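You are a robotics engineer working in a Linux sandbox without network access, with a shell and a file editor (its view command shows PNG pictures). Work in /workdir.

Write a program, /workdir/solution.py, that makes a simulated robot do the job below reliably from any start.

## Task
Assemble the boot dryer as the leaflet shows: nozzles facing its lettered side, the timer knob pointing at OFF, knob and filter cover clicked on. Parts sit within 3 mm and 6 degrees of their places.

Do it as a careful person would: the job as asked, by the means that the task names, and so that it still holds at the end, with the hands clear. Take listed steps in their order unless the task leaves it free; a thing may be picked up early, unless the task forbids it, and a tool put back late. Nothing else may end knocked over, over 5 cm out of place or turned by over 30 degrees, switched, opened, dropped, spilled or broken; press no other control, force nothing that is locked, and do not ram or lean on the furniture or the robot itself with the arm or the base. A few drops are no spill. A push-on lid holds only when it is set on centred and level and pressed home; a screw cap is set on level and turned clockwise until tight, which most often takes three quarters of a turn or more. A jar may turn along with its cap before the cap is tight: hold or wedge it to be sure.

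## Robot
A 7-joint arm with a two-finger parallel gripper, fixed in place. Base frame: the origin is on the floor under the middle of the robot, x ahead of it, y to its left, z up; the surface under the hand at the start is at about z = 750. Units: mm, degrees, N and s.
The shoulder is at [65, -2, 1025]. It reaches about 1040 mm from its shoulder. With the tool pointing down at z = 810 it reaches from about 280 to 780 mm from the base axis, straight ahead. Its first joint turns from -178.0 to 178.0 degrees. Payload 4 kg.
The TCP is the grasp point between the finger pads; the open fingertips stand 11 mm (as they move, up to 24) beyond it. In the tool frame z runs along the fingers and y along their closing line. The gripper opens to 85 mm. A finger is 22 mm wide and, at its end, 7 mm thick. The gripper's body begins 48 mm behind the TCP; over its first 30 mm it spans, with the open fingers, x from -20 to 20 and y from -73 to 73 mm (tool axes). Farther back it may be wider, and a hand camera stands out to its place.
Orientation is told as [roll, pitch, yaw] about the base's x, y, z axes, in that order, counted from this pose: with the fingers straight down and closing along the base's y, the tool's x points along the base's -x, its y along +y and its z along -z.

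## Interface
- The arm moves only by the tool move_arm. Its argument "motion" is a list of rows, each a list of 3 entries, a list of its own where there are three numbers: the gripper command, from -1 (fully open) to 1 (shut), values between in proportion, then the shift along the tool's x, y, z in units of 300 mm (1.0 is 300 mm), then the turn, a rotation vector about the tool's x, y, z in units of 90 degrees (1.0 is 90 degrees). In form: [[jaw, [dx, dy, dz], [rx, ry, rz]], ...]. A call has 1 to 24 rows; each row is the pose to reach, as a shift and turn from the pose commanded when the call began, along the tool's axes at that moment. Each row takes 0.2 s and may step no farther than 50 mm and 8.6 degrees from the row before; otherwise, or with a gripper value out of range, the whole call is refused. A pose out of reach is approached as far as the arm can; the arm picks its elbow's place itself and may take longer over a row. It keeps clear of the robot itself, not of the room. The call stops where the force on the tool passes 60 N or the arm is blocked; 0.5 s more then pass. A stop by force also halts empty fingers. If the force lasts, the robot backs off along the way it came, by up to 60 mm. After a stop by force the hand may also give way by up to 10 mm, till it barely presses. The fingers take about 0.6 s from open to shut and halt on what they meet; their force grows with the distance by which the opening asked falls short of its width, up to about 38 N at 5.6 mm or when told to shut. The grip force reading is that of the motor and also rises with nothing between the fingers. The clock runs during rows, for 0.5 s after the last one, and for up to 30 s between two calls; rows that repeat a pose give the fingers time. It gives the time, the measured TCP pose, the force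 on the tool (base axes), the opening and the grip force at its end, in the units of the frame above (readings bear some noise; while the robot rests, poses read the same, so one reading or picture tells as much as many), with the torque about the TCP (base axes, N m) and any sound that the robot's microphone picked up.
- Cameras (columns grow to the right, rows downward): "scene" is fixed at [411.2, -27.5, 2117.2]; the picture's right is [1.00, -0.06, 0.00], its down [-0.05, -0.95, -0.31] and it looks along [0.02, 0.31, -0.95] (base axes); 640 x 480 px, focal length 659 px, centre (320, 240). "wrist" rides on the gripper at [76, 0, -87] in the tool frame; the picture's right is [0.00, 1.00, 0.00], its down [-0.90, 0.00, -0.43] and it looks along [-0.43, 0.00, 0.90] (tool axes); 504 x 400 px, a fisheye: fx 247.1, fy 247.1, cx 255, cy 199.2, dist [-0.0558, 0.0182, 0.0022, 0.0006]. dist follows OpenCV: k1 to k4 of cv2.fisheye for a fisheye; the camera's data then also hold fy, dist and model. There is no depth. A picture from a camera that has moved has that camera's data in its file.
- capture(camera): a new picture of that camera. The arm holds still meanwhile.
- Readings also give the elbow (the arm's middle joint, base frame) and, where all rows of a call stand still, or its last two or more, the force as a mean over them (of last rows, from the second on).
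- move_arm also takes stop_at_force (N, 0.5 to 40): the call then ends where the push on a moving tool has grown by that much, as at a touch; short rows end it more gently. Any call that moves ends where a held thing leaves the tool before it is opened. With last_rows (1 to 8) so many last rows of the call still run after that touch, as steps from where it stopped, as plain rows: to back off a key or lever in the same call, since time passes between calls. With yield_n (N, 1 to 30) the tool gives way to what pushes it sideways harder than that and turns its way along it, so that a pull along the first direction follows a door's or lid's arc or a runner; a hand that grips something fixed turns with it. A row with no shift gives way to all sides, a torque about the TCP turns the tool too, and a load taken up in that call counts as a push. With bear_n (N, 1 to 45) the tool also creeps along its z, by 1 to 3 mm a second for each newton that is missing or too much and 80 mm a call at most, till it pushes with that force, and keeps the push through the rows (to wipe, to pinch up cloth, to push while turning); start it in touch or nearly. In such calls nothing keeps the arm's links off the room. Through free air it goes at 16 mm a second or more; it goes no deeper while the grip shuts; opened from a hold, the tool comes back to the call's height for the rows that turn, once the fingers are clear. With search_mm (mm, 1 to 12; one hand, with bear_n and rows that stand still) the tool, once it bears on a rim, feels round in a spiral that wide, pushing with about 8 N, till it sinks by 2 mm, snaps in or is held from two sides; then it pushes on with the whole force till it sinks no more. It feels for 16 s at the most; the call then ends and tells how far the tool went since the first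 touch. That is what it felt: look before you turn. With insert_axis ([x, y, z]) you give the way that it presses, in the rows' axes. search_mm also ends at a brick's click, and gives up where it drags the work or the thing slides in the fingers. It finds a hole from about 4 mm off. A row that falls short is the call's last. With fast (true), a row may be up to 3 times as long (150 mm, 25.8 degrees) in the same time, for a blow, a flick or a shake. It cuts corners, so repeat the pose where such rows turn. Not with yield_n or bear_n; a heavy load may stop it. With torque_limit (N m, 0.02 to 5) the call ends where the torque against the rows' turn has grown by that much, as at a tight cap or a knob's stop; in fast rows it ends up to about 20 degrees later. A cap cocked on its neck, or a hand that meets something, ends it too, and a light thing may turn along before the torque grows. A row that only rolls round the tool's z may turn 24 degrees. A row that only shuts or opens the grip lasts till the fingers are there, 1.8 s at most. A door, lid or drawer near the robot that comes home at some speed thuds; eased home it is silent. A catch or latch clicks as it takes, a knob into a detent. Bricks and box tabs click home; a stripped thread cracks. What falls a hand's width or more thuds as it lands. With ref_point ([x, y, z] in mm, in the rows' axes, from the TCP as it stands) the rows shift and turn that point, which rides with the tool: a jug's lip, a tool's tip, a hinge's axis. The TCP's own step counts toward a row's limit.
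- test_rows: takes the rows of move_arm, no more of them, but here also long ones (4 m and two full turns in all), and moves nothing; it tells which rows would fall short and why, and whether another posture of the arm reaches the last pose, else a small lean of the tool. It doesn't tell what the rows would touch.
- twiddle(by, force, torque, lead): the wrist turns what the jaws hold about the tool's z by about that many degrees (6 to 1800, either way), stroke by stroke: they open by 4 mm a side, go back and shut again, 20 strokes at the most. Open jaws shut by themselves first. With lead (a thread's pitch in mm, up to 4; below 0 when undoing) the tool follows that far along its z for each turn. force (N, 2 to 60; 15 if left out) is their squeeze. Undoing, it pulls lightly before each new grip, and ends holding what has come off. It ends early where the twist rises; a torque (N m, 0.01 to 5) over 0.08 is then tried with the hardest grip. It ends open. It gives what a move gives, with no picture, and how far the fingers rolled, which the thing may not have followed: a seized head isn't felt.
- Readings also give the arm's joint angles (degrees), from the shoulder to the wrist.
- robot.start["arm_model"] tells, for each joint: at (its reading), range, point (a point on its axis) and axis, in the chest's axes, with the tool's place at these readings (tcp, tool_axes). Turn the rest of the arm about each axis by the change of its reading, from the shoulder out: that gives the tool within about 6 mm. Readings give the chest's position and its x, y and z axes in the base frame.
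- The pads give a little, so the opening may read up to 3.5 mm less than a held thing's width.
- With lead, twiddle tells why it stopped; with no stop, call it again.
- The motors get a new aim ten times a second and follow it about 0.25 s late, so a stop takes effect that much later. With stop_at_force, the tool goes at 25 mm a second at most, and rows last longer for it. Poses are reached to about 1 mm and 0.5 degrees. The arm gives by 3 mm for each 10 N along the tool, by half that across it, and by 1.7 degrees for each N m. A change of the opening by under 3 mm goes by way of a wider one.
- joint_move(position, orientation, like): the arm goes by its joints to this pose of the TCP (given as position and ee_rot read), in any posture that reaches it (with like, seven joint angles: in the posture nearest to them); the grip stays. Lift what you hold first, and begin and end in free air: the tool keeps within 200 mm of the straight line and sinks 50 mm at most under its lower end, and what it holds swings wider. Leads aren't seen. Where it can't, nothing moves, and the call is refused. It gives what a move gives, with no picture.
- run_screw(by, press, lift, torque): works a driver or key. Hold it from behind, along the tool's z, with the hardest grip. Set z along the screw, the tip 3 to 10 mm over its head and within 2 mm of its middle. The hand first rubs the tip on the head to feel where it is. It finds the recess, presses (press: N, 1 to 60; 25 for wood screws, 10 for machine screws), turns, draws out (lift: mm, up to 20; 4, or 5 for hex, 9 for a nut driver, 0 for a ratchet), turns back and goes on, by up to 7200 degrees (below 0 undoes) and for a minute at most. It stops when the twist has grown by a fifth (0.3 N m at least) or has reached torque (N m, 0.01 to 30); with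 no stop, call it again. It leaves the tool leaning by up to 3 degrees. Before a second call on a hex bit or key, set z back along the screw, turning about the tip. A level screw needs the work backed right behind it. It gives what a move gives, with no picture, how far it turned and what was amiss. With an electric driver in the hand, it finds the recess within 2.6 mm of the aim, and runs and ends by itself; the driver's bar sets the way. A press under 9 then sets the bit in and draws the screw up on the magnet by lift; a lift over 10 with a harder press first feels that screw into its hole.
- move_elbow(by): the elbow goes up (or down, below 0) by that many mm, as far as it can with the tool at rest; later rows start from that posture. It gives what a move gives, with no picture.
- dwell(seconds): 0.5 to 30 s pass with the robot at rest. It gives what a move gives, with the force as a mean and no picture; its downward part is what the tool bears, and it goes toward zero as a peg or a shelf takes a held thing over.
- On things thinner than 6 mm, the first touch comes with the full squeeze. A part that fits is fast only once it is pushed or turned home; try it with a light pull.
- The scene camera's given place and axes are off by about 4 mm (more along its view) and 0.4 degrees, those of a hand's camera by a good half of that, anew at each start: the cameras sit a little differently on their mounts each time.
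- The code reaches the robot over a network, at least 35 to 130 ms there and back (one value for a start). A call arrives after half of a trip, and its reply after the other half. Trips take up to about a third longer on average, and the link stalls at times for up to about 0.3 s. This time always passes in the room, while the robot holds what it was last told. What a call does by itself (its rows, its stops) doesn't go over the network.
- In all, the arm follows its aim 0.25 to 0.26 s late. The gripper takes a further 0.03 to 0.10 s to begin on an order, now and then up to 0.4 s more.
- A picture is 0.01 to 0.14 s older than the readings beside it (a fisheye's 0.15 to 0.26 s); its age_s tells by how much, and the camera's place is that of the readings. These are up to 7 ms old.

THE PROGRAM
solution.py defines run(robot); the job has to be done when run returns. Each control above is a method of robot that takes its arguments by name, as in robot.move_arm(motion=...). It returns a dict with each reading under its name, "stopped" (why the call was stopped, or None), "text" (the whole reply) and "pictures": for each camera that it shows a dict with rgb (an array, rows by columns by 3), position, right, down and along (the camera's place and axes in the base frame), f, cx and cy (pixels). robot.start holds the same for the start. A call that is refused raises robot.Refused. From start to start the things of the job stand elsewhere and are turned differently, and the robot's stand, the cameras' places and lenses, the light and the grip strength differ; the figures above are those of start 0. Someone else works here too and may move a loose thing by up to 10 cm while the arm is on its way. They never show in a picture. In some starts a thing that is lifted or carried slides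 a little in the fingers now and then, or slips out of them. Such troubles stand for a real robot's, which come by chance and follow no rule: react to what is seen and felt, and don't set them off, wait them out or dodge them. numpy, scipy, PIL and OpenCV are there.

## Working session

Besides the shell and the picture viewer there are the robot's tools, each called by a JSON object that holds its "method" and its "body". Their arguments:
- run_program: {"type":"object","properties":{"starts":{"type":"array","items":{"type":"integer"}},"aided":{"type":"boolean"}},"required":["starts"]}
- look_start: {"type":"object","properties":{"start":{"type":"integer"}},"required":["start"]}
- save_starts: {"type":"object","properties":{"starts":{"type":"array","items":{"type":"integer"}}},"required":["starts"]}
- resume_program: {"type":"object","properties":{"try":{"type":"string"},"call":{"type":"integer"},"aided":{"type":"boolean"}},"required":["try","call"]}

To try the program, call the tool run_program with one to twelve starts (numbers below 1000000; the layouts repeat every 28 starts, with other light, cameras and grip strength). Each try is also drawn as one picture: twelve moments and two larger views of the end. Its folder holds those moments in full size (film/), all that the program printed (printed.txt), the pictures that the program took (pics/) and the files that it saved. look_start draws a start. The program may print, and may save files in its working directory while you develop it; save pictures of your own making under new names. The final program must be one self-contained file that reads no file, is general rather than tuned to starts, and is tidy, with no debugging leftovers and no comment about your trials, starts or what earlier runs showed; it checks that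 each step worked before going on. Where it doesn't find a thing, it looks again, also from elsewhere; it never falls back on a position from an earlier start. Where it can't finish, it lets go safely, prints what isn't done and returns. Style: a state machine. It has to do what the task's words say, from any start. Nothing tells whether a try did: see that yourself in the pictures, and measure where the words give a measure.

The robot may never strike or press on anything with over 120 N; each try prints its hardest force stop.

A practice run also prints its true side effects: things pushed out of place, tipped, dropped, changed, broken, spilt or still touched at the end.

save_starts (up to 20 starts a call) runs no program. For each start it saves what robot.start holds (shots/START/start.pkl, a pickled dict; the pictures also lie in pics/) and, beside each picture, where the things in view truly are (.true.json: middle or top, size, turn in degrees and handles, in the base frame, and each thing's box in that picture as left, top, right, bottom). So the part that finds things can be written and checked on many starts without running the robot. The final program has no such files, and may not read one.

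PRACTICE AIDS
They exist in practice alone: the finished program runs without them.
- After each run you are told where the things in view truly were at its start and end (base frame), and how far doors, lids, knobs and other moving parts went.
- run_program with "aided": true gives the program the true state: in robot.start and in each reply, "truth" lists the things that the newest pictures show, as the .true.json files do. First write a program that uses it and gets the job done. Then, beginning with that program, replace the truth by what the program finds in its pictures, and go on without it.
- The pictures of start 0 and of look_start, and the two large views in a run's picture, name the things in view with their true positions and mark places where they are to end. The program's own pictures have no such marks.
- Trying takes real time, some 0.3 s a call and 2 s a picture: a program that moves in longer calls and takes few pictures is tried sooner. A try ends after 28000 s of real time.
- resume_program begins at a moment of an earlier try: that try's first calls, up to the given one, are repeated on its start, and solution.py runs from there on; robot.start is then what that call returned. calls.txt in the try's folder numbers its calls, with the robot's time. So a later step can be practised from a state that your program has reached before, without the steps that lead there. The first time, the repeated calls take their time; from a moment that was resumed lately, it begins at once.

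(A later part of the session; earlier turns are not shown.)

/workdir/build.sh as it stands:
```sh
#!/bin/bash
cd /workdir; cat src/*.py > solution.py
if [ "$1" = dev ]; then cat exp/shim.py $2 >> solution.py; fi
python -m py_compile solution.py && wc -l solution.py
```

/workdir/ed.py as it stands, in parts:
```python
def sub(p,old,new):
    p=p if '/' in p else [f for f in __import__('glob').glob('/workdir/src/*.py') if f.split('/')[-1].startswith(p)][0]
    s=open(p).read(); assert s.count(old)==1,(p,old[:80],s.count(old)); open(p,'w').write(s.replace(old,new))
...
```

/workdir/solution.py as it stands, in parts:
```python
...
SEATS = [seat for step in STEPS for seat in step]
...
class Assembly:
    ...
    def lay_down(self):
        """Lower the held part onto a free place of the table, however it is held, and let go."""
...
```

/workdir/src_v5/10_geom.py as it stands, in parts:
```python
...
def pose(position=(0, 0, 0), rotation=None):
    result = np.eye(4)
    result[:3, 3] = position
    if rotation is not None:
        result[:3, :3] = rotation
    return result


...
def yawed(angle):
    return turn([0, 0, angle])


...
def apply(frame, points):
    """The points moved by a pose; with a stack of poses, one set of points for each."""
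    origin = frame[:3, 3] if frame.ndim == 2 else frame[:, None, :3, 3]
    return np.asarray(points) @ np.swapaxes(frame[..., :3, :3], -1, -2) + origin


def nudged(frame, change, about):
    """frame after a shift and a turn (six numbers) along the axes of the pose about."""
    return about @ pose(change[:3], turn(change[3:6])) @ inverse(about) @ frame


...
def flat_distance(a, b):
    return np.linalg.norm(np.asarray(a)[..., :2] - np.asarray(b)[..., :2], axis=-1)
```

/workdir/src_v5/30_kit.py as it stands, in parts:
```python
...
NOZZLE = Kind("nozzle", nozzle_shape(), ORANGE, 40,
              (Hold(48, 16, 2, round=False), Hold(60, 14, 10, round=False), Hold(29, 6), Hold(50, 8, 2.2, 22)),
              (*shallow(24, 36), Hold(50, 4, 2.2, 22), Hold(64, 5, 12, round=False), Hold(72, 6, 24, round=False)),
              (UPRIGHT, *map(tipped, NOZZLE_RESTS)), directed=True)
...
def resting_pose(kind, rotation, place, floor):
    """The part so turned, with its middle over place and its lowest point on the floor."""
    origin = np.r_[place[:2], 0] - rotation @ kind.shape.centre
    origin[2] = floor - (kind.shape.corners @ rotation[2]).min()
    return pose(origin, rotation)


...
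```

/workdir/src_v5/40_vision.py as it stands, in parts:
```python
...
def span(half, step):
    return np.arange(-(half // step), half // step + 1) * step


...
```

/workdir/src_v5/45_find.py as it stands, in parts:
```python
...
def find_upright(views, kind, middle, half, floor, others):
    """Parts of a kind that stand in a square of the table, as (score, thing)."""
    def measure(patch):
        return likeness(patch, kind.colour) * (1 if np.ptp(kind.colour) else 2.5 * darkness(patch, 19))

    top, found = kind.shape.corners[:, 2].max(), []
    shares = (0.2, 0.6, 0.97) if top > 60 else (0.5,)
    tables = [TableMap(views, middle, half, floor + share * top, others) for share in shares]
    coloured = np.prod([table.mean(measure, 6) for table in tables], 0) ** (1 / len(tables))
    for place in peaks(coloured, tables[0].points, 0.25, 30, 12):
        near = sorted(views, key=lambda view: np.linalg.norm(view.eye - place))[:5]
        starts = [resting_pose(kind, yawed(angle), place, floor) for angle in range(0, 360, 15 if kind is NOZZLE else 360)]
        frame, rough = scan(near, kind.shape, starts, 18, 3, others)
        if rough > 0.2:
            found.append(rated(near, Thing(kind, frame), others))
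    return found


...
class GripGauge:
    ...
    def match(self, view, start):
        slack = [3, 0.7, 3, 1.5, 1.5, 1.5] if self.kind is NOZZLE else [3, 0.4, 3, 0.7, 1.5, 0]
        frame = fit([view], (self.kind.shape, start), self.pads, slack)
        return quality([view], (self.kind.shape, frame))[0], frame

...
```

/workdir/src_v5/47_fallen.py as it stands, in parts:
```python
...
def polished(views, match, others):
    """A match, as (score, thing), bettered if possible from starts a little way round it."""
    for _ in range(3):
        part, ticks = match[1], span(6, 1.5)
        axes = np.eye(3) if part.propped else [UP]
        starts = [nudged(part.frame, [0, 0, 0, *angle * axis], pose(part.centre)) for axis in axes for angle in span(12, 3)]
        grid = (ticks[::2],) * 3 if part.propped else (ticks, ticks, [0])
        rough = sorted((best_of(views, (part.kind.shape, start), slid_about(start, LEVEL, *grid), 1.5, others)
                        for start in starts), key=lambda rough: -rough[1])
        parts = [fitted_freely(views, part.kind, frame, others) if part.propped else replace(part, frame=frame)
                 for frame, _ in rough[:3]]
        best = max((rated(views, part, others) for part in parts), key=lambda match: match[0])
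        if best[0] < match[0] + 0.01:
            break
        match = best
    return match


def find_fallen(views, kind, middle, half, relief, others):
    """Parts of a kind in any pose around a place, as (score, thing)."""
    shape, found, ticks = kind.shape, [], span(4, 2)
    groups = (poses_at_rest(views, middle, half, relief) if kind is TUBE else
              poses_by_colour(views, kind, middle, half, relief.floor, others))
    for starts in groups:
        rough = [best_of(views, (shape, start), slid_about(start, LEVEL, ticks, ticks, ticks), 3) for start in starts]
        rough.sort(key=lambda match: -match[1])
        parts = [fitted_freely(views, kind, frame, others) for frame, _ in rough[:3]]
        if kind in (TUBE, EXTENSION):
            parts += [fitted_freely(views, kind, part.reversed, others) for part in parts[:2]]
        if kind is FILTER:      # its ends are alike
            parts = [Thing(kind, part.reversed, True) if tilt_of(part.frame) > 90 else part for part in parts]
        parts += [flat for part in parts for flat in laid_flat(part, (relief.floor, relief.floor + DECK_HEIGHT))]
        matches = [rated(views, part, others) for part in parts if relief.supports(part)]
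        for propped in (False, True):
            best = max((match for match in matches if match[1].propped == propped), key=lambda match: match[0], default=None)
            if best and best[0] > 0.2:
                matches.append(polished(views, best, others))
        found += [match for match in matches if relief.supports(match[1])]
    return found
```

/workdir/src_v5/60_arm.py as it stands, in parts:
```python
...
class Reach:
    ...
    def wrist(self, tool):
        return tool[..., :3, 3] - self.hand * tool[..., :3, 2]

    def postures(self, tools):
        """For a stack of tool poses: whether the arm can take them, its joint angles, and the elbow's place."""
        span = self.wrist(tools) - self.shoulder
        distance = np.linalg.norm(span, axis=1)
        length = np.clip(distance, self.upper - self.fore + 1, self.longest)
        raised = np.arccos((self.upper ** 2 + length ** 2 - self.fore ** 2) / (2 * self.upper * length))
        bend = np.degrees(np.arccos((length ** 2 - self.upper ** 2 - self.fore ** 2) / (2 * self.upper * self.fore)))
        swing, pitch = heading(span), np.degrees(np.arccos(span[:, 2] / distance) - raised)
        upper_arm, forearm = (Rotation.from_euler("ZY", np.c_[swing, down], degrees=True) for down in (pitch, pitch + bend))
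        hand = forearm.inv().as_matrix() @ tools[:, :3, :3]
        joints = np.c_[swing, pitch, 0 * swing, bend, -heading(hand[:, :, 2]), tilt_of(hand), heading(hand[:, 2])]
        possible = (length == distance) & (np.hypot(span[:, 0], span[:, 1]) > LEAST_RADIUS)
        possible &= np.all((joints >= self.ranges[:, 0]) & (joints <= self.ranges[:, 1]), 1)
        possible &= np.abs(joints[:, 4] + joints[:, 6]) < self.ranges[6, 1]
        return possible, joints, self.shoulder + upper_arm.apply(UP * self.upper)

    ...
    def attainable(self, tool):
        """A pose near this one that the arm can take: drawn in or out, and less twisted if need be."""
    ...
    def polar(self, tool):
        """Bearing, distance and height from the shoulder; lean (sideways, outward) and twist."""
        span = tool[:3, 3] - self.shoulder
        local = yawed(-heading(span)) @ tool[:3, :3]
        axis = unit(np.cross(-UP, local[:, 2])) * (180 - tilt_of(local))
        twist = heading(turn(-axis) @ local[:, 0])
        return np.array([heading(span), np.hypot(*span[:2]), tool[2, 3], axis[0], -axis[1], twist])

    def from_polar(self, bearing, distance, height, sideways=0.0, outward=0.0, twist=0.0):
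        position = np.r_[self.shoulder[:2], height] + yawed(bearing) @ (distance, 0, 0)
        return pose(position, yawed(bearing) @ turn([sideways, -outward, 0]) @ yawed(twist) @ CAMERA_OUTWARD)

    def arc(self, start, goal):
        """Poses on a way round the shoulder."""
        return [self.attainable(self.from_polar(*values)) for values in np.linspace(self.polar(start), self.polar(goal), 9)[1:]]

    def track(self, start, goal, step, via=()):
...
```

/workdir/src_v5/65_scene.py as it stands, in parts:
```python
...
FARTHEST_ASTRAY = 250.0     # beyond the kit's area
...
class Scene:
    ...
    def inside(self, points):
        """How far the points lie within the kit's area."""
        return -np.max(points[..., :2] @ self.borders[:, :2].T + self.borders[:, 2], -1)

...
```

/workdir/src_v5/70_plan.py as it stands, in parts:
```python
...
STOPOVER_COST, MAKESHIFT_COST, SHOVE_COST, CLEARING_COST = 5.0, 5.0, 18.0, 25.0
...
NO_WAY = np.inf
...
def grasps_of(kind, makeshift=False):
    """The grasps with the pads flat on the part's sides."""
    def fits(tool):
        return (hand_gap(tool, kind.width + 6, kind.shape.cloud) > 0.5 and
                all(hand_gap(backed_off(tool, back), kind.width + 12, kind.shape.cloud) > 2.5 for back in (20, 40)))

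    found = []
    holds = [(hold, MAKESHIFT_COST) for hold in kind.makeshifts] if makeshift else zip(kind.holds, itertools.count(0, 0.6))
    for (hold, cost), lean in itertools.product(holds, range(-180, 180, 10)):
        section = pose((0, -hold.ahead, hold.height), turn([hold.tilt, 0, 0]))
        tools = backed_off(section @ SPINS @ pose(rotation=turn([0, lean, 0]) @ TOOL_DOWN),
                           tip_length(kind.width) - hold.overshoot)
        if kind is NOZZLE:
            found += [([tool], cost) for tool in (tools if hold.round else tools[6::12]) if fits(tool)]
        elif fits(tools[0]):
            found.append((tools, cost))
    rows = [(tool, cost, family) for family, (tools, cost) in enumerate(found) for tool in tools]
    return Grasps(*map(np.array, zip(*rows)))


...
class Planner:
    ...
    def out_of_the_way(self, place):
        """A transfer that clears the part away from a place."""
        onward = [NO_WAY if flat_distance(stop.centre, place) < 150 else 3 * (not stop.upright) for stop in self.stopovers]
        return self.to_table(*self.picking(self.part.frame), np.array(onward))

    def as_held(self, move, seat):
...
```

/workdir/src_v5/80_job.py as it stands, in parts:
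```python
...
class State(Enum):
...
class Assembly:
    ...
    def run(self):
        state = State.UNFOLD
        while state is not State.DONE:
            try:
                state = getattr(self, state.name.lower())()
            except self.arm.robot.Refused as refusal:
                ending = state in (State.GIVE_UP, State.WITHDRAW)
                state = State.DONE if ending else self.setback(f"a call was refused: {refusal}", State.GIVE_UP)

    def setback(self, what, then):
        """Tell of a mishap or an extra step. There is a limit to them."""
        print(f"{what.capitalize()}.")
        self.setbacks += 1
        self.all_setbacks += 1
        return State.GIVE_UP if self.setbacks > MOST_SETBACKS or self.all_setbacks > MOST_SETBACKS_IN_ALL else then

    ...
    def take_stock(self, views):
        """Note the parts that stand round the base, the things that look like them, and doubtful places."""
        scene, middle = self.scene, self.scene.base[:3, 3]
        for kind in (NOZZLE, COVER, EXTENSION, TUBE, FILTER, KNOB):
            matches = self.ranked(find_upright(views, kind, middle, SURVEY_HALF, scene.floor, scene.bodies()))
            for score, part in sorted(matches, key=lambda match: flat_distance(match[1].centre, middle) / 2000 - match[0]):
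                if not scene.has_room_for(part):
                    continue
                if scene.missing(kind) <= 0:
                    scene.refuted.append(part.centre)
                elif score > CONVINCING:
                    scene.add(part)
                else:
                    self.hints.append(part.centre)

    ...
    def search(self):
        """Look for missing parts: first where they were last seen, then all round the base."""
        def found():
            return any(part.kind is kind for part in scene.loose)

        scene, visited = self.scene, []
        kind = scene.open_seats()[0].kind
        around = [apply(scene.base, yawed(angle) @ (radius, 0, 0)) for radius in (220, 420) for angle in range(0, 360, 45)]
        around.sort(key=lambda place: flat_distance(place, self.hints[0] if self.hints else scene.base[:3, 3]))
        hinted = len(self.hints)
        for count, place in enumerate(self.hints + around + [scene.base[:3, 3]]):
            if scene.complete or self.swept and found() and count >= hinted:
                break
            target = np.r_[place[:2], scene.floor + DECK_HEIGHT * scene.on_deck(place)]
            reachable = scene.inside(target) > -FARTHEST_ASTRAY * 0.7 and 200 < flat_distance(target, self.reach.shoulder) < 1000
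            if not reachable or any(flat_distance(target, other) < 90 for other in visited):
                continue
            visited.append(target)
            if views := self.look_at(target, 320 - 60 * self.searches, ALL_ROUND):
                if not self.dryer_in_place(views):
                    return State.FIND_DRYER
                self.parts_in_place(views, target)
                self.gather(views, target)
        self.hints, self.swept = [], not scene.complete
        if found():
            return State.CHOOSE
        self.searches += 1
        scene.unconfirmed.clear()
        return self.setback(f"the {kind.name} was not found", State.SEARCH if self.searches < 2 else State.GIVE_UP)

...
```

```bash
cd /workdir && cat > e7.py <<'E'
from ed import sub
sub('45','''        starts = [resting_pose(kind, yawed(angle), place, floor) for angle in range(0, 360, 15 if kind is NOZZLE else 360)]
''','''        angles = range(0, 360, 15) if kind is NOZZLE else [0]
        starts = [resting_pose(kind, yawed(angle), place, floor) for angle in angles]
''')
sub('47','''        starts = [nudged(part.frame, [0, 0, 0, *angle * axis], pose(part.centre)) for axis in axes for angle in span(12, 3)]
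''','''        starts = [nudged(part.frame, [0, 0, 0, *angle * axis], pose(part.centre))
                  for axis in axes for angle in span(12, 3)]
''')
sub('47','''            best = max((match for match in matches if match[1].propped == propped), key=lambda match: match[0], default=None)
''','''            alike = [match for match in matches if match[1].propped == propped]
            best = max(alike, key=lambda match: match[0], default=None)
''')
sub('60','''        upper_arm, forearm = (Rotation.from_euler("ZY", np.c_[swing, down], degrees=True) for down in (pitch, pitch + bend))
''','''        upper_arm, forearm = (Rotation.from_euler("ZY", np.c_[swing, down], degrees=True)
                              for down in (pitch, pitch + bend))
''')
sub('60','''        return [self.attainable(self.from_polar(*values)) for values in np.linspace(self.polar(start), self.polar(goal), 9)[1:]]
''','''        stations = np.linspace(self.polar(start), self.polar(goal), 9)[1:]
        return [self.attainable(self.from_polar(*values)) for values in stations]
''')
sub('70','''    holds = [(hold, MAKESHIFT_COST) for hold in kind.makeshifts] if makeshift else zip(kind.holds, itertools.count(0, 0.6))
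''','''    holds = ([(hold, MAKESHIFT_COST) for hold in kind.makeshifts] if makeshift else
             zip(kind.holds, itertools.count(0, 0.6)))
''')
sub('70','''        onward = [NO_WAY if flat_distance(stop.centre, place) < 150 else 3 * (not stop.upright) for stop in self.stopovers]
''','''        onward = [NO_WAY if flat_distance(stop.centre, place) < 150 else 3 * (not stop.upright)
                  for stop in self.stopovers]
''')
sub('80','''            for score, part in sorted(matches, key=lambda match: flat_distance(match[1].centre, middle) / 2000 - match[0]):
''','''            matches.sort(key=lambda match: flat_distance(match[1].centre, middle) / 2000 - match[0])
            for score, part in matches:
''')
sub('80','''        around = [apply(scene.base, yawed(angle) @ (radius, 0, 0)) for radius in (220, 420) for angle in range(0, 360, 45)]
''','''        around = [apply(scene.base, yawed(angle) @ (radius, 0, 0))
                  for radius in (220, 420) for angle in range(0, 360, 45)]
''')
sub('80','''            reachable = scene.inside(target) > -FARTHEST_ASTRAY * 0.7 and 200 < flat_distance(target, self.reach.shoulder) < 1000
            if not reachable or any(flat_distance(target, other) < 90 for other in visited):
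''','''            reachable = 200 < flat_distance(target, self.reach.shoulder) < 1000
            plausible = scene.inside(target) > -FARTHEST_ASTRAY * 0.7
            if not (reachable and plausible) or any(flat_distance(target, other) < 90 for other in visited):
''')
sub('80','''            except self.arm.robot.Refused as refusal:
                ending = state in (State.GIVE_UP, State.WITHDRAW)
                state = State.DONE if ending else self.setback(f"a call was refused: {refusal}", State.GIVE_UP)
''','''            except (self.arm.robot.Refused, ValueError, IndexError) as error:
                print(f"Stopped in {state.name}: {error}")
                state = State.DONE if state in (State.GIVE_UP, State.WITHDRAW) else State.GIVE_UP
''')
E
python e7.py && ./build.sh && awk 'length>120 {print FILENAME":"FNR": "length}' src/*.py; cat ed.py; cat exp/shim.py
```

```text
2620 solution.py
def sub(p,old,new):
    p=p if '/' in p else [f for f in __import__('glob').glob('/workdir/src/*.py') if f.split('/')[-1].startswith(p)][0]
    s=open(p).read(); assert s.count(old)==1,(p,old[:80],s.count(old)); open(p,'w').write(s.replace(old,new))
def between(p,a,b,new):
    p=p if '/' in p else [f for f in __import__('glob').glob('/workdir/src/*.py') if f.split('/')[-1].startswith(p)][0]
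    s=open(p).read(); assert s.count(a)==1,(p,a,s.count(a)); i=s.index(a); j=s.index(b,i+1) if b else len(s); open(p,'w').write(s[:i]+new+s[j:])


# ---- development shim ----
import pickle as _pk, time as _time, traceback as _tb
_NAMES={'grey air tube':TUBE,'orange nozzle':NOZZLE,'teal extension tube':EXTENSION,'black odour filter':FILTER,'blue filter cover':COVER,'red timer knob':KNOB}
_SEATS=list(SEATS)
class _Rec:
    def __init__(s,robot):
        s._r=robot; s.start=robot.start; s.Refused=robot.Refused; s.log=[('start',None,robot.start,None)]; s.job=None; s.truth=None; s.state=None; s.at=0
    def __getattr__(s,name):
        def call(**kw):
            if len(s.log)>1100: raise RuntimeError('call limit')
            r=getattr(s._r,name)(**kw); j=s.job
            ctx=dict(state=s.state)
            if name=='capture':
                s.truth=r.get('truth'); s.tool=j.arm.tool
                ctx.update(lens=j.arm.lens.copy(),width=j.arm.opening,base=j.scene.base,leaflet=j.scene.leaflet,filled=[_SEATS.index(x) for x in j.scene.filled],loose=[(PART_KINDS.index(p.kind),p.frame) for p in j.scene.loose],holding=j.holding,
                           move=j.move and dict(kind=PART_KINDS.index(j.move.part.kind),frame=j.move.part.frame,grip=j.move.grip,goal=j.move.goal,seat=j.move.seat and _SEATS.index(j.move.seat)))
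            else:
                extra=[l for l in r['text'].split('\n') if l.split(':')[0] not in('clock','position','ee_rot','wrist_force','wrist_torque','width','gripper_force','joint angles','elbow','chest position','chest axes','mean force','stops so far') and not l.startswith('joints allow') and l.strip()]
                extra=[l.split(';')[0].replace('the force on the tool changed by as much as was asked','touch').replace('the tool went since the first touch','went').replace('it sank and bears again, or is held from two sides','sank').replace('stopped in row','stop') for l in extra]
                m=j.move; ctx.update(aim=m and m.release,offset=j.arm.offset)
                if extra or r['stopped']:
                    print('      #%d'%len(s.log),s.state,name if name!='move_arm' else '',*[k[0]+'%.0f'%v for k,v in kw.items() if k in('stop_at_force','bear_n')],'Fz%.0f'%r['wrist_force'][2],*extra,
                          np.round(r['position']+j.arm.offset-m.release[:3,3],1) if m and s.state in('lower','press') else '')
            keep=r
            if name=='capture':
                import io; from PIL import Image as _I; b=io.BytesIO(); _I.fromarray(np.asarray(r['pictures']['wrist']['rgb'],np.uint8)).save(b,'PNG',compress_level=1)
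                open('pics.bin','ab').write(b.getvalue()); keep=dict(r,pictures={'wrist':dict(r['pictures']['wrist'],rgb=None,png=(s.at,len(b.getvalue())))}); s.at+=len(b.getvalue())
            s.log.append((name,kw,keep,ctx)); return r
        return call
def _true_err(rec,kind,frame):
    T=[t for t in rec.truth or [] if _NAMES.get(t['name']) is kind]
    if not T: return ''
    c=apply(frame,(0,-9.5,41.5) if kind is NOZZLE else (0,0,kind.shape.centre[2]))
    t=min(T,key=lambda t:np.linalg.norm(c-t['centre']))
    return 'err %s yaw %s tilt %.1f/%s'%(np.round(c-t['centre'],1),'%.0f'%wrap(heading(frame[:,0])-t['yaw']) if kind.directed else '-',tilt_of(frame),t['tilt'])
def _loc(job,p): return apply(inverse(job.scene.base),np.array(p,float)).round().astype(int)
def run(robot):
    np.set_printoptions(suppress=True,linewidth=200)
    rec=_Rec(robot); job=rec.job=Assembly(rec); G=globals()
    def traced(name):
        f=getattr(job,name)
        def g():
            rec.state=name; known=list(job.scene.loose); t=_time.process_time(); r=f(); dt=_time.process_time()-t; m=job.move
            if name=='survey': print('   lens',job.arm.lens.round(2),'base',job.scene.base[:3,3].round(1),round(heading(job.scene.base[:,0]),1),'leaflet',job.scene.leaflet is not None,'parts',len(job.scene.loose),'clutter',len(job.scene.clutter))
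            if name=='search':
                for p in job.scene.loose:
                    if p not in known: print('      found',p.kind.name,_loc(job,p.centre),'P'*p.propped,_true_err(rec,p.kind,p.frame))
            if name=='choose' and r is State.SHOVE: print('   plan SHOVE',job.push.part.kind.name,job.push.shift.round(),'cost %.1f lean %.0f'%(job.push.cost,180-tilt_of(job.push.start)),'#%d'%len(rec.log))
            if name=='give_up':
                for t in rec.truth or []:
                    if t['name'] in _NAMES and t.get('tilt',0)>4: print('      truly',t['name'],_loc(job,t['centre']),t['tilt'])
            if name=='choose' and r is State.APPROACH: print('   plan',m.part.kind.name,_loc(job,m.part.centre),'tilt %.0f'%tilt_of(m.part.frame),'->',m.seat.at if m.seat else '%s t%.0f'%(_loc(job,m.goal[:3,3])[:2],tilt_of(m.goal)),'cost %.1f lean %.0f/%.0f'%(m.cost,180-tilt_of(m.pick),180-tilt_of(m.release)),'open',m.opening,'#%d'%len(rec.log))
            if name=='align' and r is State.LOWER and rec.truth and job.holding:
                c=apply(rec.tool@m.grip,(0,-9.5,41.5) if m.part.kind is NOZZLE else (0,0,m.part.kind.shape.centre[2])); T=[t for t in rec.truth if _NAMES.get(t['name']) is m.part.kind]
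                if T and min(np.linalg.norm(c-t['centre']) for t in T)>4.5: print('      UNSEEN SLIDE',_true_err(rec,m.part.kind,rec.tool@m.grip),'#%d'%len(rec.log))
            if dt>15 or name in('search','find_dryer','give_up','turn','review'): print('   ',name,'->',r.name,'%.0fs cpu'%dt,'#%d'%len(rec.log))
            return r
        setattr(job,name,g)
    for st in State:
        if st is not State.DONE: traced(st.name.lower())
    _sight=job.sightings
    def _sg(views,kind,middle,half):
        r=_sight(views,kind,middle,half)
        if half<100 or not r or r[0][0]<.6: print('      study' if half<100 else '      sight',kind.name,_loc(job,middle)[:2],len(views),'%.2f %s'%(r[0][0],_true_err(rec,kind,r[0][1].frame)) if r else '-','#%d'%len(rec.log))
        return r
    job.sightings=_sg
    _measure=GripGauge.measure
    def _mg(self,view,grip):
        r=_measure(self,view,grip); g=grip if r is None else r; ch=g@inverse(grip); kind=self.kind
        print('      measure',(g[:3,3]-grip[:3,3]).round(1),turn_vector(ch).round(1),_true_err(rec,kind,view.tool@g),'#%d'%(len(rec.log)-1)); return r
    GripGauge.measure=_mg
    if 'hook' in G: hook(rec,job)
    import builtins; out=open('details.txt','w'); G['print']=lambda *a: None if str(a[0]).startswith('Fitted') else builtins.print(*(('!',) if str(a[0])[0]!=' ' else ()),*a,file=out,flush=True)
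    try: job.run()
    except Exception: builtins.print(_tb.format_exc()[-400:]); print(_tb.format_exc())
    finally:
        GripGauge.measure=_measure
        _pk.dump(rec.log,open('log.pkl','wb'))
    G['print']=builtins.print
    print('filled',len(job.scene.filled),'clock',job.arm.reading['clock'],'cpu %.0f'%_time.process_time(),'MB',__import__('resource').getrusage(0).ru_maxrss//1024)
```

```bash
cd /workdir && python - <<'E'
from ed import sub
sub('80','''        """Set down what the hand holds, and tell what is left."""
        if self.holding:
            self.lay_down()
        print("Not done: " + ", ".join(seat.kind.name for seat in SEATS if seat not in self.scene.filled) + ".")
''','''        """Tell what is left, and set down what the hand holds."""
        print("Not done: " + ", ".join(seat.kind.name for seat in SEATS if seat not in self.scene.filled) + ".")
        if self.holding:
            self.lay_down()
''')
E
./build.sh && cp solution.py final_027.py && grep -c "shim" solution.py; python -c "import solution"; df -h /workdir | tail -1; du -sh runs; free -m
```

```text
2620 solution.py
0
/dev/vda        252G  6.5G   75G   8% /
4.5G	runs
               total        used        free      shared  buff/cache   available
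Mem:            3984         363        3364          13         493        3621
Swap:              0           0           0
```

{"method": "run_program", "body": {"starts": [50,51,52,53,54,55,56,57], "aided": false}}

```text
start 50: the program ran to its end; ended at 671 s after 332 calls; force stops 0; side effects: none; picture: runs/027_start50/film.png
truly, at the start (base frame, mm): boot dryer base middle [361.0, 478.0, 787.0], turned -43.0 degrees; grey air tube middle [324.0, 663.0, 798.0], turned -126.0 degrees; orange nozzle middle [74.0, 505.0, 792.0], turned 4.0 degrees; grey air tube middle [469.0, 578.0, 798.0], turned 6.0 degrees; orange nozzle middle [405.0, 181.0, 792.0], turned 158.0 degrees; grey air tube middle [287.0, 713.0, 798.0], turned 31.0 degrees; teal extension tube middle [94.0, 673.0, 783.0], turned -41.0 degrees; orange nozzle middle [136.0, 592.0, 792.0], turned 89.0 degrees; grey air tube middle [502.0, 315.0, 798.0], turned -37.0 degrees; teal extension tube middle [539.0, 488.0, 783.0], turned 25.0 degrees; orange nozzle middle [451.0, 253.0, 792.0], turned -40.0 degrees; black odour filter middle [193.0, 441.0, 767.0], turned -69.0 degrees; blue filter cover middle [349.0, 282.0, 762.0], turned -57.0 degrees; red timer knob middle [302.0, 348.0, 759.0], turned -7.0 degrees
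truly, at the end (base frame, mm): boot dryer base middle [361.0, 478.0, 787.0], turned -43.0 degrees; grey air tube middle [332.0, 563.0, 852.0], turned -155.0 degrees; orange nozzle middle [325.0, 556.0, 976.0], turned -43.0 degrees; grey air tube middle [273.0, 500.0, 852.0], turned 17.0 degrees; orange nozzle middle [442.0, 446.0, 976.0], turned -42.0 degrees; grey air tube middle [391.0, 391.0, 852.0], turned 2.0 degrees; teal extension tube middle [449.0, 454.0, 917.0], turned -117.0 degrees; orange nozzle middle [267.0, 494.0, 926.0], turned -43.0 degrees; grey air tube middle [449.0, 454.0, 852.0], turned -21.0 degrees; teal extension tube middle [332.0, 563.0, 917.0], turned 43.0 degrees; orange nozzle middle [384.0, 384.0, 926.0], turned -43.0 degrees; blue filter cover middle [386.0, 504.0, 828.0], turned -85.0 degrees; red timer knob middle [334.0, 448.0, 812.0], turned -43.0 degrees
Fitted: odour filter (1 of 13).
Fitted: filter cover (2 of 13).
The timer knob is not between the fingers.
Fitted: timer knob (3 of 13).
Fitted: air tube (4 of 13).
Fitted: air tube (5 of 13).
The air tube slipped out of the fingers.
The air tube has slid in the fingers.
Fitted: air tube (6 of 13).
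Fitted: air tube (7 of 13).
Fitted: extension tube (8 of 13).
Fitted: extension tube (9 of 13).
Fitted: nozzle (10 of 13).
Fitted: nozzle (11 of 13).
Fitted: nozzle (12 of 13).
Fitted: nozzle (13 of 13).
The boot dryer is assembled.

start 51: the program ran to its end; ended at 599 s after 305 calls; force stops 0; side effects: none; picture: runs/027_start51/film.png
truly, at the start (base frame, mm): boot dryer base middle [320.0, 592.0, 787.0], turned -29.0 degrees; grey air tube middle [138.0, 660.0, 798.0], turned -171.0 degrees; orange nozzle middle [58.0, 523.0, 792.0], turned 117.0 degrees; grey air tube middle [622.0, 441.0, 798.0], turned 72.0 degrees; orange nozzle middle [348.0, 343.0, 792.0], turned 61.0 degrees; grey air tube middle [246.0, 402.0, 798.0], turned 28.0 degrees; teal extension tube middle [259.0, 788.0, 783.0], turned 11.0 degrees; orange nozzle middle [8.0, 706.0, 792.0], turned 108.0 degrees; grey air tube middle [527.0, 503.0, 798.0], turned -105.0 degrees; teal extension tube middle [448.0, 334.0, 783.0], turned 149.0 degrees; orange nozzle middle [434.0, 230.0, 792.0], turned -174.0 degrees; black odour filter middle [149.0, 487.0, 767.0], turned -35.0 degrees; blue filter cover middle [264.0, 304.0, 762.0], turned -175.0 degrees; red timer knob middle [176.0, 426.0, 759.0], turned 6.0 degrees
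truly, at the end (base frame, mm): boot dryer base middle [320.0, 592.0, 787.0], turned -29.0 degrees; grey air tube middle [271.0, 668.0, 852.0], turned 175.0 degrees; orange nozzle middle [224.0, 585.0, 926.0], turned -29.0 degrees; grey air tube middle [369.0, 515.0, 852.0], turned 88.0 degrees; orange nozzle middle [364.0, 506.0, 926.0], turned -29.0 degrees; grey air tube middle [229.0, 593.0, 852.0], turned 44.0 degrees; teal extension tube middle [411.0, 591.0, 917.0], turned 43.0 degrees; orange nozzle middle [406.0, 583.0, 976.0], turned -29.0 degrees; grey air tube middle [411.0, 591.0, 852.0], turned -89.0 degrees; teal extension tube middle [271.0, 669.0, 917.0], turned 106.0 degrees; orange nozzle middle [266.0, 660.0, 976.0], turned -29.0 degrees; blue filter cover middle [338.0, 623.0, 828.0], turned -175.0 degrees; red timer knob middle [301.0, 557.0, 812.0], turned -29.0 degrees
Fitted: odour filter (1 of 13).
Fitted: filter cover (2 of 13).
Fitted: timer knob (3 of 13).
Fitted: air tube (4 of 13).
Fitted: air tube (5 of 13).
Fitted: air tube (6 of 13).
Fitted: air tube (7 of 13).
Fitted: extension tube (8 of 13).
Fitted: extension tube (9 of 13).
Fitted: nozzle (10 of 13).
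Fitted: nozzle (11 of 13).
Fitted: nozzle (12 of 13).
The nozzle had to be set down on the way.
Fitted: nozzle (13 of 13).
The boot dryer is assembled.

start 52: the program ran to its end; ended at 522 s after 269 calls; force stops 0; side effects: none; picture: runs/027_start52/film.png
truly, at the start (base frame, mm): boot dryer base middle [452.0, 415.0, 787.0], turned 37.0 degrees; grey air tube middle [425.0, 593.0, 798.0], turned -112.0 degrees; orange nozzle middle [172.0, 516.0, 792.0], turned -15.0 degrees; grey air tube middle [309.0, 220.0, 798.0], turned -115.0 degrees; orange nozzle middle [405.0, 176.0, 792.0], turned -155.0 degrees; grey air tube middle [313.0, 499.0, 798.0], turned 55.0 degrees; teal extension tube middle [71.0, 494.0, 783.0], turned 161.0 degrees; orange nozzle middle [302.0, 631.0, 792.0], turned -169.0 degrees; grey air tube middle [484.0, 71.0, 798.0], turned -55.0 degrees; teal extension tube middle [384.0, 539.0, 783.0], turned -116.0 degrees; orange nozzle middle [585.0, 255.0, 792.0], turned 65.0 degrees; black odour filter middle [201.0, 390.0, 767.0], turned -63.0 degrees; blue filter cover middle [357.0, 270.0, 762.0], turned -44.0 degrees; red timer knob middle [252.0, 313.0, 759.0], turned 139.0 degrees
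truly, at the end (base frame, mm): boot dryer base middle [452.0, 415.0, 787.0], turned 37.0 degrees; grey air tube middle [491.0, 497.0, 852.0], turned -120.0 degrees; orange nozzle middle [497.0, 489.0, 976.0], turned 37.0 degrees; grey air tube middle [362.0, 401.0, 852.0], turned -109.0 degrees; orange nozzle middle [421.0, 324.0, 926.0], turned 38.0 degrees; grey air tube middle [542.0, 428.0, 852.0], turned 76.0 degrees; teal extension tube middle [362.0, 401.0, 917.0], turned 78.0 degrees; orange nozzle middle [368.0, 393.0, 976.0], turned 37.0 degrees; grey air tube middle [414.0, 332.0, 852.0], turned 12.0 degrees; teal extension tube middle [491.0, 497.0, 917.0], turned -141.0 degrees; orange nozzle middle [548.0, 421.0, 926.0], turned 37.0 degrees; blue filter cover middle [431.0, 443.0, 828.0], turned -68.0 degrees; red timer knob middle [476.0, 382.0, 812.0], turned 36.0 degrees
Fitted: odour filter (1 of 13).
Fitted: filter cover (2 of 13).
Fitted: timer knob (3 of 13).
Fitted: air tube (4 of 13).
Fitted: air tube (5 of 13).
Fitted: air tube (6 of 13).
Fitted: air tube (7 of 13).
Fitted: extension tube (8 of 13).
Fitted: extension tube (9 of 13).
Fitted: nozzle (10 of 13).
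Fitted: nozzle (11 of 13).
Fitted: nozzle (12 of 13).
Fitted: nozzle (13 of 13).
The boot dryer is assembled.

start 53: the program ran to its end; ended at 537 s after 270 calls; force stops 0; side effects: none; picture: runs/027_start53/film.png
truly, at the start (base frame, mm): boot dryer base middle [414.0, 490.0, 787.0], turned -60.0 degrees; grey air tube middle [185.0, 535.0, 798.0], turned 87.0 degrees; orange nozzle middle [132.0, 445.0, 792.0], turned 20.0 degrees; grey air tube middle [503.0, 268.0, 798.0], turned -146.0 degrees; orange nozzle middle [445.0, 135.0, 792.0], turned 14.0 degrees; grey air tube middle [326.0, 669.0, 798.0], turned -165.0 degrees; teal extension tube middle [197.0, 358.0, 783.0], turned -19.0 degrees; orange nozzle middle [153.0, 616.0, 792.0], turned -92.0 degrees; grey air tube middle [624.0, 299.0, 798.0], turned 100.0 degrees; teal extension tube middle [569.0, 158.0, 783.0], turned 131.0 degrees; orange nozzle middle [636.0, 214.0, 792.0], turned -42.0 degrees; black odour filter middle [263.0, 416.0, 767.0], turned -42.0 degrees; blue filter cover middle [338.0, 263.0, 762.0], turned -8.0 degrees; red timer knob middle [299.0, 337.0, 759.0], turned 69.0 degrees
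truly, at the end (base frame, mm): boot dryer base middle [414.0, 490.0, 787.0], turned -60.0 degrees; grey air tube middle [336.0, 537.0, 852.0], turned 73.0 degrees; orange nozzle middle [328.0, 532.0, 926.0], turned -59.0 degrees; grey air tube middle [491.0, 442.0, 852.0], turned -130.0 degrees; orange nozzle middle [408.0, 393.0, 926.0], turned -60.0 degrees; grey air tube middle [410.0, 580.0, 852.0], turned -179.0 degrees; teal extension tube middle [410.0, 581.0, 917.0], turned -33.0 degrees; orange nozzle middle [402.0, 576.0, 976.0], turned -60.0 degrees; grey air tube middle [417.0, 399.0, 852.0], turned 115.0 degrees; teal extension tube middle [491.0, 442.0, 917.0], turned 177.0 degrees; orange nozzle middle [482.0, 438.0, 976.0], turned -60.0 degrees; blue filter cover middle [445.0, 508.0, 828.0], turned -8.0 degrees; red timer knob middle [379.0, 470.0, 812.0], turned -61.0 degrees
Fitted: odour filter (1 of 13).
Fitted: filter cover (2 of 13).
Fitted: timer knob (3 of 13).
Fitted: air tube (4 of 13).
Fitted: air tube (5 of 13).
Fitted: air tube (6 of 13).
Fitted: air tube (7 of 13).
Fitted: extension tube (8 of 13).
Fitted: extension tube (9 of 13).
Fitted: nozzle (10 of 13).
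Fitted: nozzle (11 of 13).
Fitted: nozzle (12 of 13).
Fitted: nozzle (13 of 13).
The boot dryer is assembled.

start 54: the program ran to its end; ended at 638 s after 327 calls; force stops 0; side effects: none; picture: runs/027_start54/film.png
truly, at the start (base frame, mm): boot dryer base middle [392.0, 541.0, 787.0], turned -47.0 degrees; grey air tube middle [413.0, 344.0, 798.0], turned 124.0 degrees; orange nozzle middle [86.0, 493.0, 792.0], turned 24.0 degrees; grey air tube middle [443.0, 196.0, 798.0], turned -131.0 degrees; orange nozzle middle [378.0, 240.0, 792.0], turned 83.0 degrees; grey air tube middle [242.0, 860.0, 798.0], turned -154.0 degrees; teal extension tube middle [162.0, 762.0, 783.0], turned 45.0 degrees; orange nozzle middle [159.0, 591.0, 792.0], turned 155.0 degrees; grey air tube middle [349.0, 377.0, 798.0], turned 66.0 degrees; teal extension tube middle [498.0, 323.0, 783.0], turned 131.0 degrees; orange nozzle middle [575.0, 310.0, 792.0], turned -61.0 degrees; black odour filter middle [218.0, 437.0, 767.0], turned -13.0 degrees; blue filter cover middle [287.0, 303.0, 762.0], turned -93.0 degrees; red timer knob middle [193.0, 346.0, 759.0], turned -108.0 degrees
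truly, at the end (base frame, mm): boot dryer base middle [392.0, 541.0, 787.0], turned -47.0 degrees; grey air tube middle [479.0, 512.0, 852.0], turned 122.0 degrees; orange nozzle middle [299.0, 562.0, 926.0], turned -46.0 degrees; grey air tube middle [306.0, 569.0, 852.0], turned -57.0 degrees; orange nozzle middle [410.0, 446.0, 926.0], turned -47.0 degrees; grey air tube middle [417.0, 453.0, 852.0], turned -169.0 degrees; teal extension tube middle [479.0, 513.0, 917.0], turned -2.0 degrees; orange nozzle middle [472.0, 506.0, 976.0], turned -46.0 degrees; grey air tube middle [369.0, 629.0, 852.0], turned 109.0 degrees; teal extension tube middle [369.0, 629.0, 917.0], turned 160.0 degrees; orange nozzle middle [362.0, 622.0, 976.0], turned -46.0 degrees; blue filter cover middle [419.0, 565.0, 828.0], turned -127.0 degrees; red timer knob middle [363.0, 513.0, 812.0], turned -46.0 degrees
The odour filter slipped out of the fingers.
Fitted: odour filter (1 of 13).
Fitted: filter cover (2 of 13).
Fitted: timer knob (3 of 13).
Fitted: air tube (4 of 13).
Fitted: air tube (5 of 13).
Fitted: air tube (6 of 13).
Fitted: air tube (7 of 13).
Fitted: extension tube (8 of 13).
The extension tube has slid in the fingers.
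Fitted: extension tube (9 of 13).
Fitted: nozzle (10 of 13).
The nozzle has slid in the fingers.
Fitted: nozzle (11 of 13).
Fitted: nozzle (12 of 13).
Fitted: nozzle (13 of 13).
The boot dryer is assembled.

start 55: the program ran to its end; ended at 841 s after 367 calls; force stops 0; side effects: none; picture: runs/027_start55/film.png
truly, at the start (base frame, mm): boot dryer base middle [216.0, -560.0, 787.0], turned -125.0 degrees; grey air tube middle [318.0, -404.0, 798.0], turned -11.0 degrees; orange nozzle middle [223.0, -197.0, 792.0], turned 124.0 degrees; grey air tube middle [4.0, -594.0, 798.0], turned 154.0 degrees; orange nozzle middle [-73.0, -529.0, 792.0], turned -151.0 degrees; grey air tube middle [253.0, -321.0, 798.0], turned -114.0 degrees; teal extension tube middle [500.0, -463.0, 783.0], turned -8.0 degrees; orange nozzle middle [309.0, -228.0, 792.0], turned 148.0 degrees; grey air tube middle [120.0, -724.0, 798.0], turned -30.0 degrees; teal extension tube middle [67.0, -789.0, 783.0], turned -115.0 degrees; orange nozzle middle [-35.0, -708.0, 792.0], turned 172.0 degrees; black odour filter middle [180.0, -387.0, 767.0], turned -166.0 degrees; blue filter cover middle [38.0, -460.0, 762.0], turned 129.0 degrees; red timer knob middle [117.0, -301.0, 759.0], turned -123.0 degrees
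truly, at the end (base frame, mm): boot dryer base middle [216.0, -560.0, 787.0], turned -125.0 degrees; grey air tube middle [298.0, -520.0, 852.0], turned -2.0 degrees; orange nozzle middle [220.0, -465.0, 926.0], turned -125.0 degrees; grey air tube middle [135.0, -601.0, 852.0], turned 165.0 degrees; orange nozzle middle [126.0, -595.0, 926.0], turned -125.0 degrees; teal extension tube middle [205.0, -650.0, 917.0], turned -43.0 degrees; orange nozzle middle [289.0, -514.0, 976.0], turned -126.0 degrees; grey air tube middle [205.0, -651.0, 852.0], turned -20.0 degrees; teal extension tube middle [298.0, -520.0, 917.0], turned -91.0 degrees; orange nozzle middle [197.0, -644.0, 976.0], turned -125.0 degrees; blue filter cover middle [246.0, -581.0, 828.0], turned 167.0 degrees; red timer knob middle [184.0, -537.0, 812.0], turned -125.0 degrees
Fitted: odour filter (1 of 13).
Fitted: filter cover (2 of 13).
Fitted: timer knob (3 of 13).
Fitted: air tube (4 of 13).
The air tube did not go home.
The air tube has slid in the fingers.
Fitted: air tube (5 of 13).
The air tube slipped out of the fingers.
Fitted: air tube (6 of 13).
The air tube did not go home.
The air tube has slid in the fingers.
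Fitted: air tube (7 of 13).
Fitted: extension tube (8 of 13).
Fitted: extension tube (9 of 13).
Fitted: nozzle (10 of 13).
The nozzle is no longer where it was.
Things have moved.
Fitted: nozzle (11 of 13).
Fitted: nozzle (12 of 13).
Fitted: nozzle (13 of 13).
The boot dryer is assembled.

start 56: the program ran to its end; ended at 597 s after 297 calls; force stops 0; side effects: none; picture: runs/027_start56/film.png
truly, at the start (base frame, mm): boot dryer base middle [438.0, 453.0, 787.0], turned 128.0 degrees; grey air tube middle [251.0, 680.0, 798.0], turned 147.0 degrees; orange nozzle middle [159.0, 488.0, 792.0], turned -135.0 degrees; grey air tube middle [721.0, 313.0, 798.0], turned -25.0 degrees; orange nozzle middle [516.0, 101.0, 792.0], turned 133.0 degrees; grey air tube middle [260.0, 517.0, 798.0], turned -61.0 degrees; teal extension tube middle [104.0, 455.0, 783.0], turned -38.0 degrees; orange nozzle middle [199.0, 619.0, 792.0], turned -129.0 degrees; grey air tube middle [619.0, 363.0, 798.0], turned -145.0 degrees; teal extension tube middle [317.0, 317.0, 783.0], turned 34.0 degrees; orange nozzle middle [545.0, 180.0, 792.0], turned -146.0 degrees; black odour filter middle [286.0, 412.0, 767.0], turned -24.0 degrees; blue filter cover middle [421.0, 186.0, 762.0], turned -1.0 degrees; red timer knob middle [236.0, 317.0, 759.0], turned -126.0 degrees
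truly, at the end (base frame, mm): boot dryer base middle [438.0, 453.0, 787.0], turned 128.0 degrees; grey air tube middle [355.0, 489.0, 852.0], turned 126.0 degrees; orange nozzle middle [530.0, 422.0, 926.0], turned 127.0 degrees; grey air tube middle [454.0, 363.0, 852.0], turned -17.0 degrees; orange nozzle middle [461.0, 369.0, 976.0], turned 128.0 degrees; grey air tube middle [422.0, 542.0, 852.0], turned -82.0 degrees; teal extension tube middle [453.0, 363.0, 917.0], turned -60.0 degrees; orange nozzle middle [430.0, 548.0, 926.0], turned 128.0 degrees; grey air tube middle [521.0, 416.0, 852.0], turned -137.0 degrees; teal extension tube middle [354.0, 489.0, 917.0], turned 41.0 degrees; orange nozzle middle [362.0, 495.0, 976.0], turned 128.0 degrees; blue filter cover middle [410.0, 431.0, 828.0], turned 22.0 degrees; red timer knob middle [470.0, 478.0, 812.0], turned 128.0 degrees
The odour filter has slid in the fingers.
The odour filter has slid in the fingers.
Fitted: odour filter (1 of 13).
The filter cover did not go home.
Fitted: filter cover (2 of 13).
Fitted: timer knob (3 of 13).
Fitted: air tube (4 of 13).
Fitted: air tube (5 of 13).
Fitted: air tube (6 of 13).
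Fitted: air tube (7 of 13).
Fitted: extension tube (8 of 13).
Fitted: extension tube (9 of 13).
The nozzle has slid in the fingers.
Fitted: nozzle (10 of 13).
Fitted: nozzle (11 of 13).
Fitted: nozzle (12 of 13).
Fitted: nozzle (13 of 13).
The boot dryer is assembled.

start 57: the program ran to its end; ended at 626 s after 304 calls; force stops 0; side effects: none; picture: runs/027_start57/film.png
truly, at the start (base frame, mm): boot dryer base middle [354.0, 497.0, 787.0], turned 4.0 degrees; grey air tube middle [121.0, 526.0, 798.0], turned 2.0 degrees; orange nozzle middle [164.0, 429.0, 792.0], turned -40.0 degrees; grey air tube middle [557.0, 606.0, 798.0], turned 93.0 degrees; orange nozzle middle [497.0, 327.0, 792.0], turned -28.0 degrees; grey air tube middle [70.0, 381.0, 798.0], turned -1.0 degrees; teal extension tube middle [-14.0, 623.0, 783.0], turned -142.0 degrees; orange nozzle middle [57.0, 452.0, 792.0], turned 107.0 degrees; grey air tube middle [588.0, 464.0, 798.0], turned -134.0 degrees; teal extension tube middle [629.0, 336.0, 783.0], turned 17.0 degrees; orange nozzle middle [621.0, 563.0, 792.0], turned 171.0 degrees; black odour filter middle [247.0, 351.0, 767.0], turned 10.0 degrees; blue filter cover middle [416.0, 338.0, 762.0], turned -171.0 degrees; red timer knob middle [313.0, 321.0, 759.0], turned -63.0 degrees; black brush middle [-105.0, 410.0, 766.0], turned -23.0 degrees; blue spacer middle [-135.0, 525.0, 759.0], turned -23.0 degrees
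truly, at the end (base frame, mm): boot dryer base middle [354.0, 497.0, 787.0], turned 4.0 degrees; grey air tube middle [437.0, 459.0, 852.0], turned -39.0 degrees; orange nozzle middle [278.0, 439.0, 926.0], turned 3.0 degrees; grey air tube middle [277.0, 449.0, 852.0], turned 141.0 degrees; orange nozzle middle [438.0, 450.0, 926.0], turned 4.0 degrees; grey air tube middle [272.0, 534.0, 852.0], turned -28.0 degrees; teal extension tube middle [272.0, 535.0, 917.0], turned 177.0 degrees; orange nozzle middle [432.0, 535.0, 976.0], turned 3.0 degrees; grey air tube middle [432.0, 545.0, 852.0], turned -130.0 degrees; teal extension tube middle [432.0, 545.0, 917.0], turned 35.0 degrees; orange nozzle middle [273.0, 525.0, 976.0], turned 4.0 degrees; blue filter cover middle [352.0, 533.0, 828.0], turned 165.0 degrees; red timer knob middle [357.0, 457.0, 812.0], turned 4.0 degrees
Fitted: odour filter (1 of 13).
The filter cover is not between the fingers.
Fitted: filter cover (2 of 13).
Fitted: timer knob (3 of 13).
Fitted: air tube (4 of 13).
Fitted: air tube (5 of 13).
Fitted: air tube (6 of 13).
Fitted: air tube (7 of 13).
Fitted: extension tube (8 of 13).
Fitted: extension tube (9 of 13).
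Fitted: nozzle (10 of 13).
Fitted: nozzle (11 of 13).
Fitted: nozzle (12 of 13).
The nozzle had to be set down on the way.
Fitted: nozzle (13 of 13).
The boot dryer is assembled.
```

```bash
cd /workdir && cmp solution.py final_027.py && echo same && ls runs/027_start55 runs/027_start55/film
```

```text
same
runs/027_start55:
calls.txt
film
film.png
pics
printed.txt
solution.py

runs/027_start55/film:
00_0s.png
01_30s.png
02_62s.png
03_100s.png
04_160s.png
05_210s.png
06_262s.png
07_335s.png
08_436s.png
09_542s.png
10_695s.png
11_841s.png
```

View /workdir/runs/027_start55/film.png

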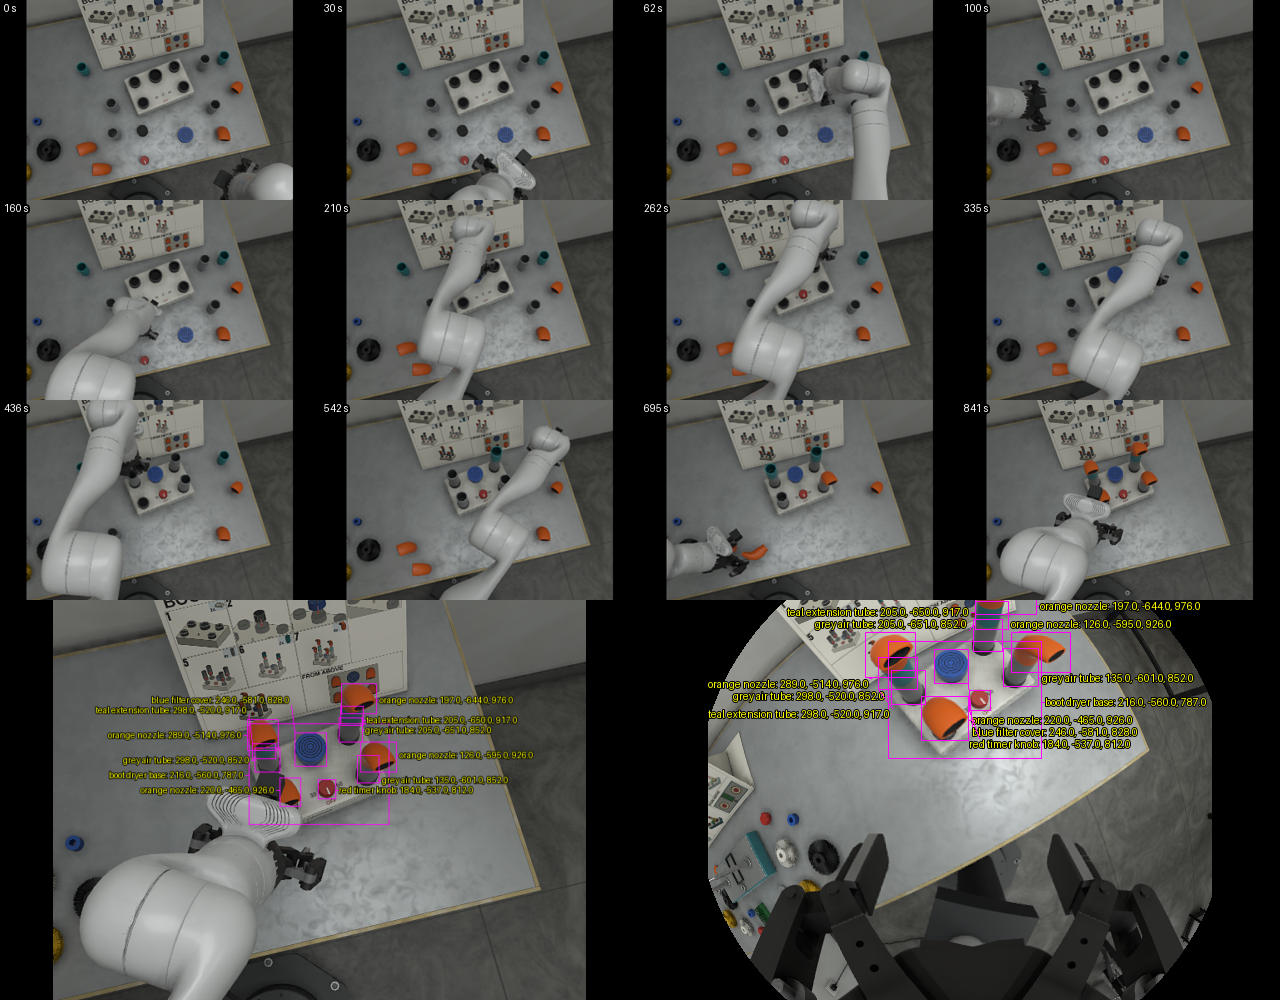

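```bash
cd /workdir && ls runs/027_start55/pics/*.png | tail -4 && python - <<'E'
from PIL import Image; import glob
f=sorted(glob.glob('runs/027_start55/pics/*wrist.png'))[-4:]
im=Image.new('RGB',(1008,800))
for k,p in enumerate(f): im.paste(Image.open(p),(504*(k%2),400*(k//2)))
im.save('v/a.png')
E
```

```text
runs/027_start55/pics/397_wrist.png
runs/027_start55/pics/400_wrist.png
runs/027_start55/pics/404_wrist.png
runs/027_start55/pics/408_wrist.png
```

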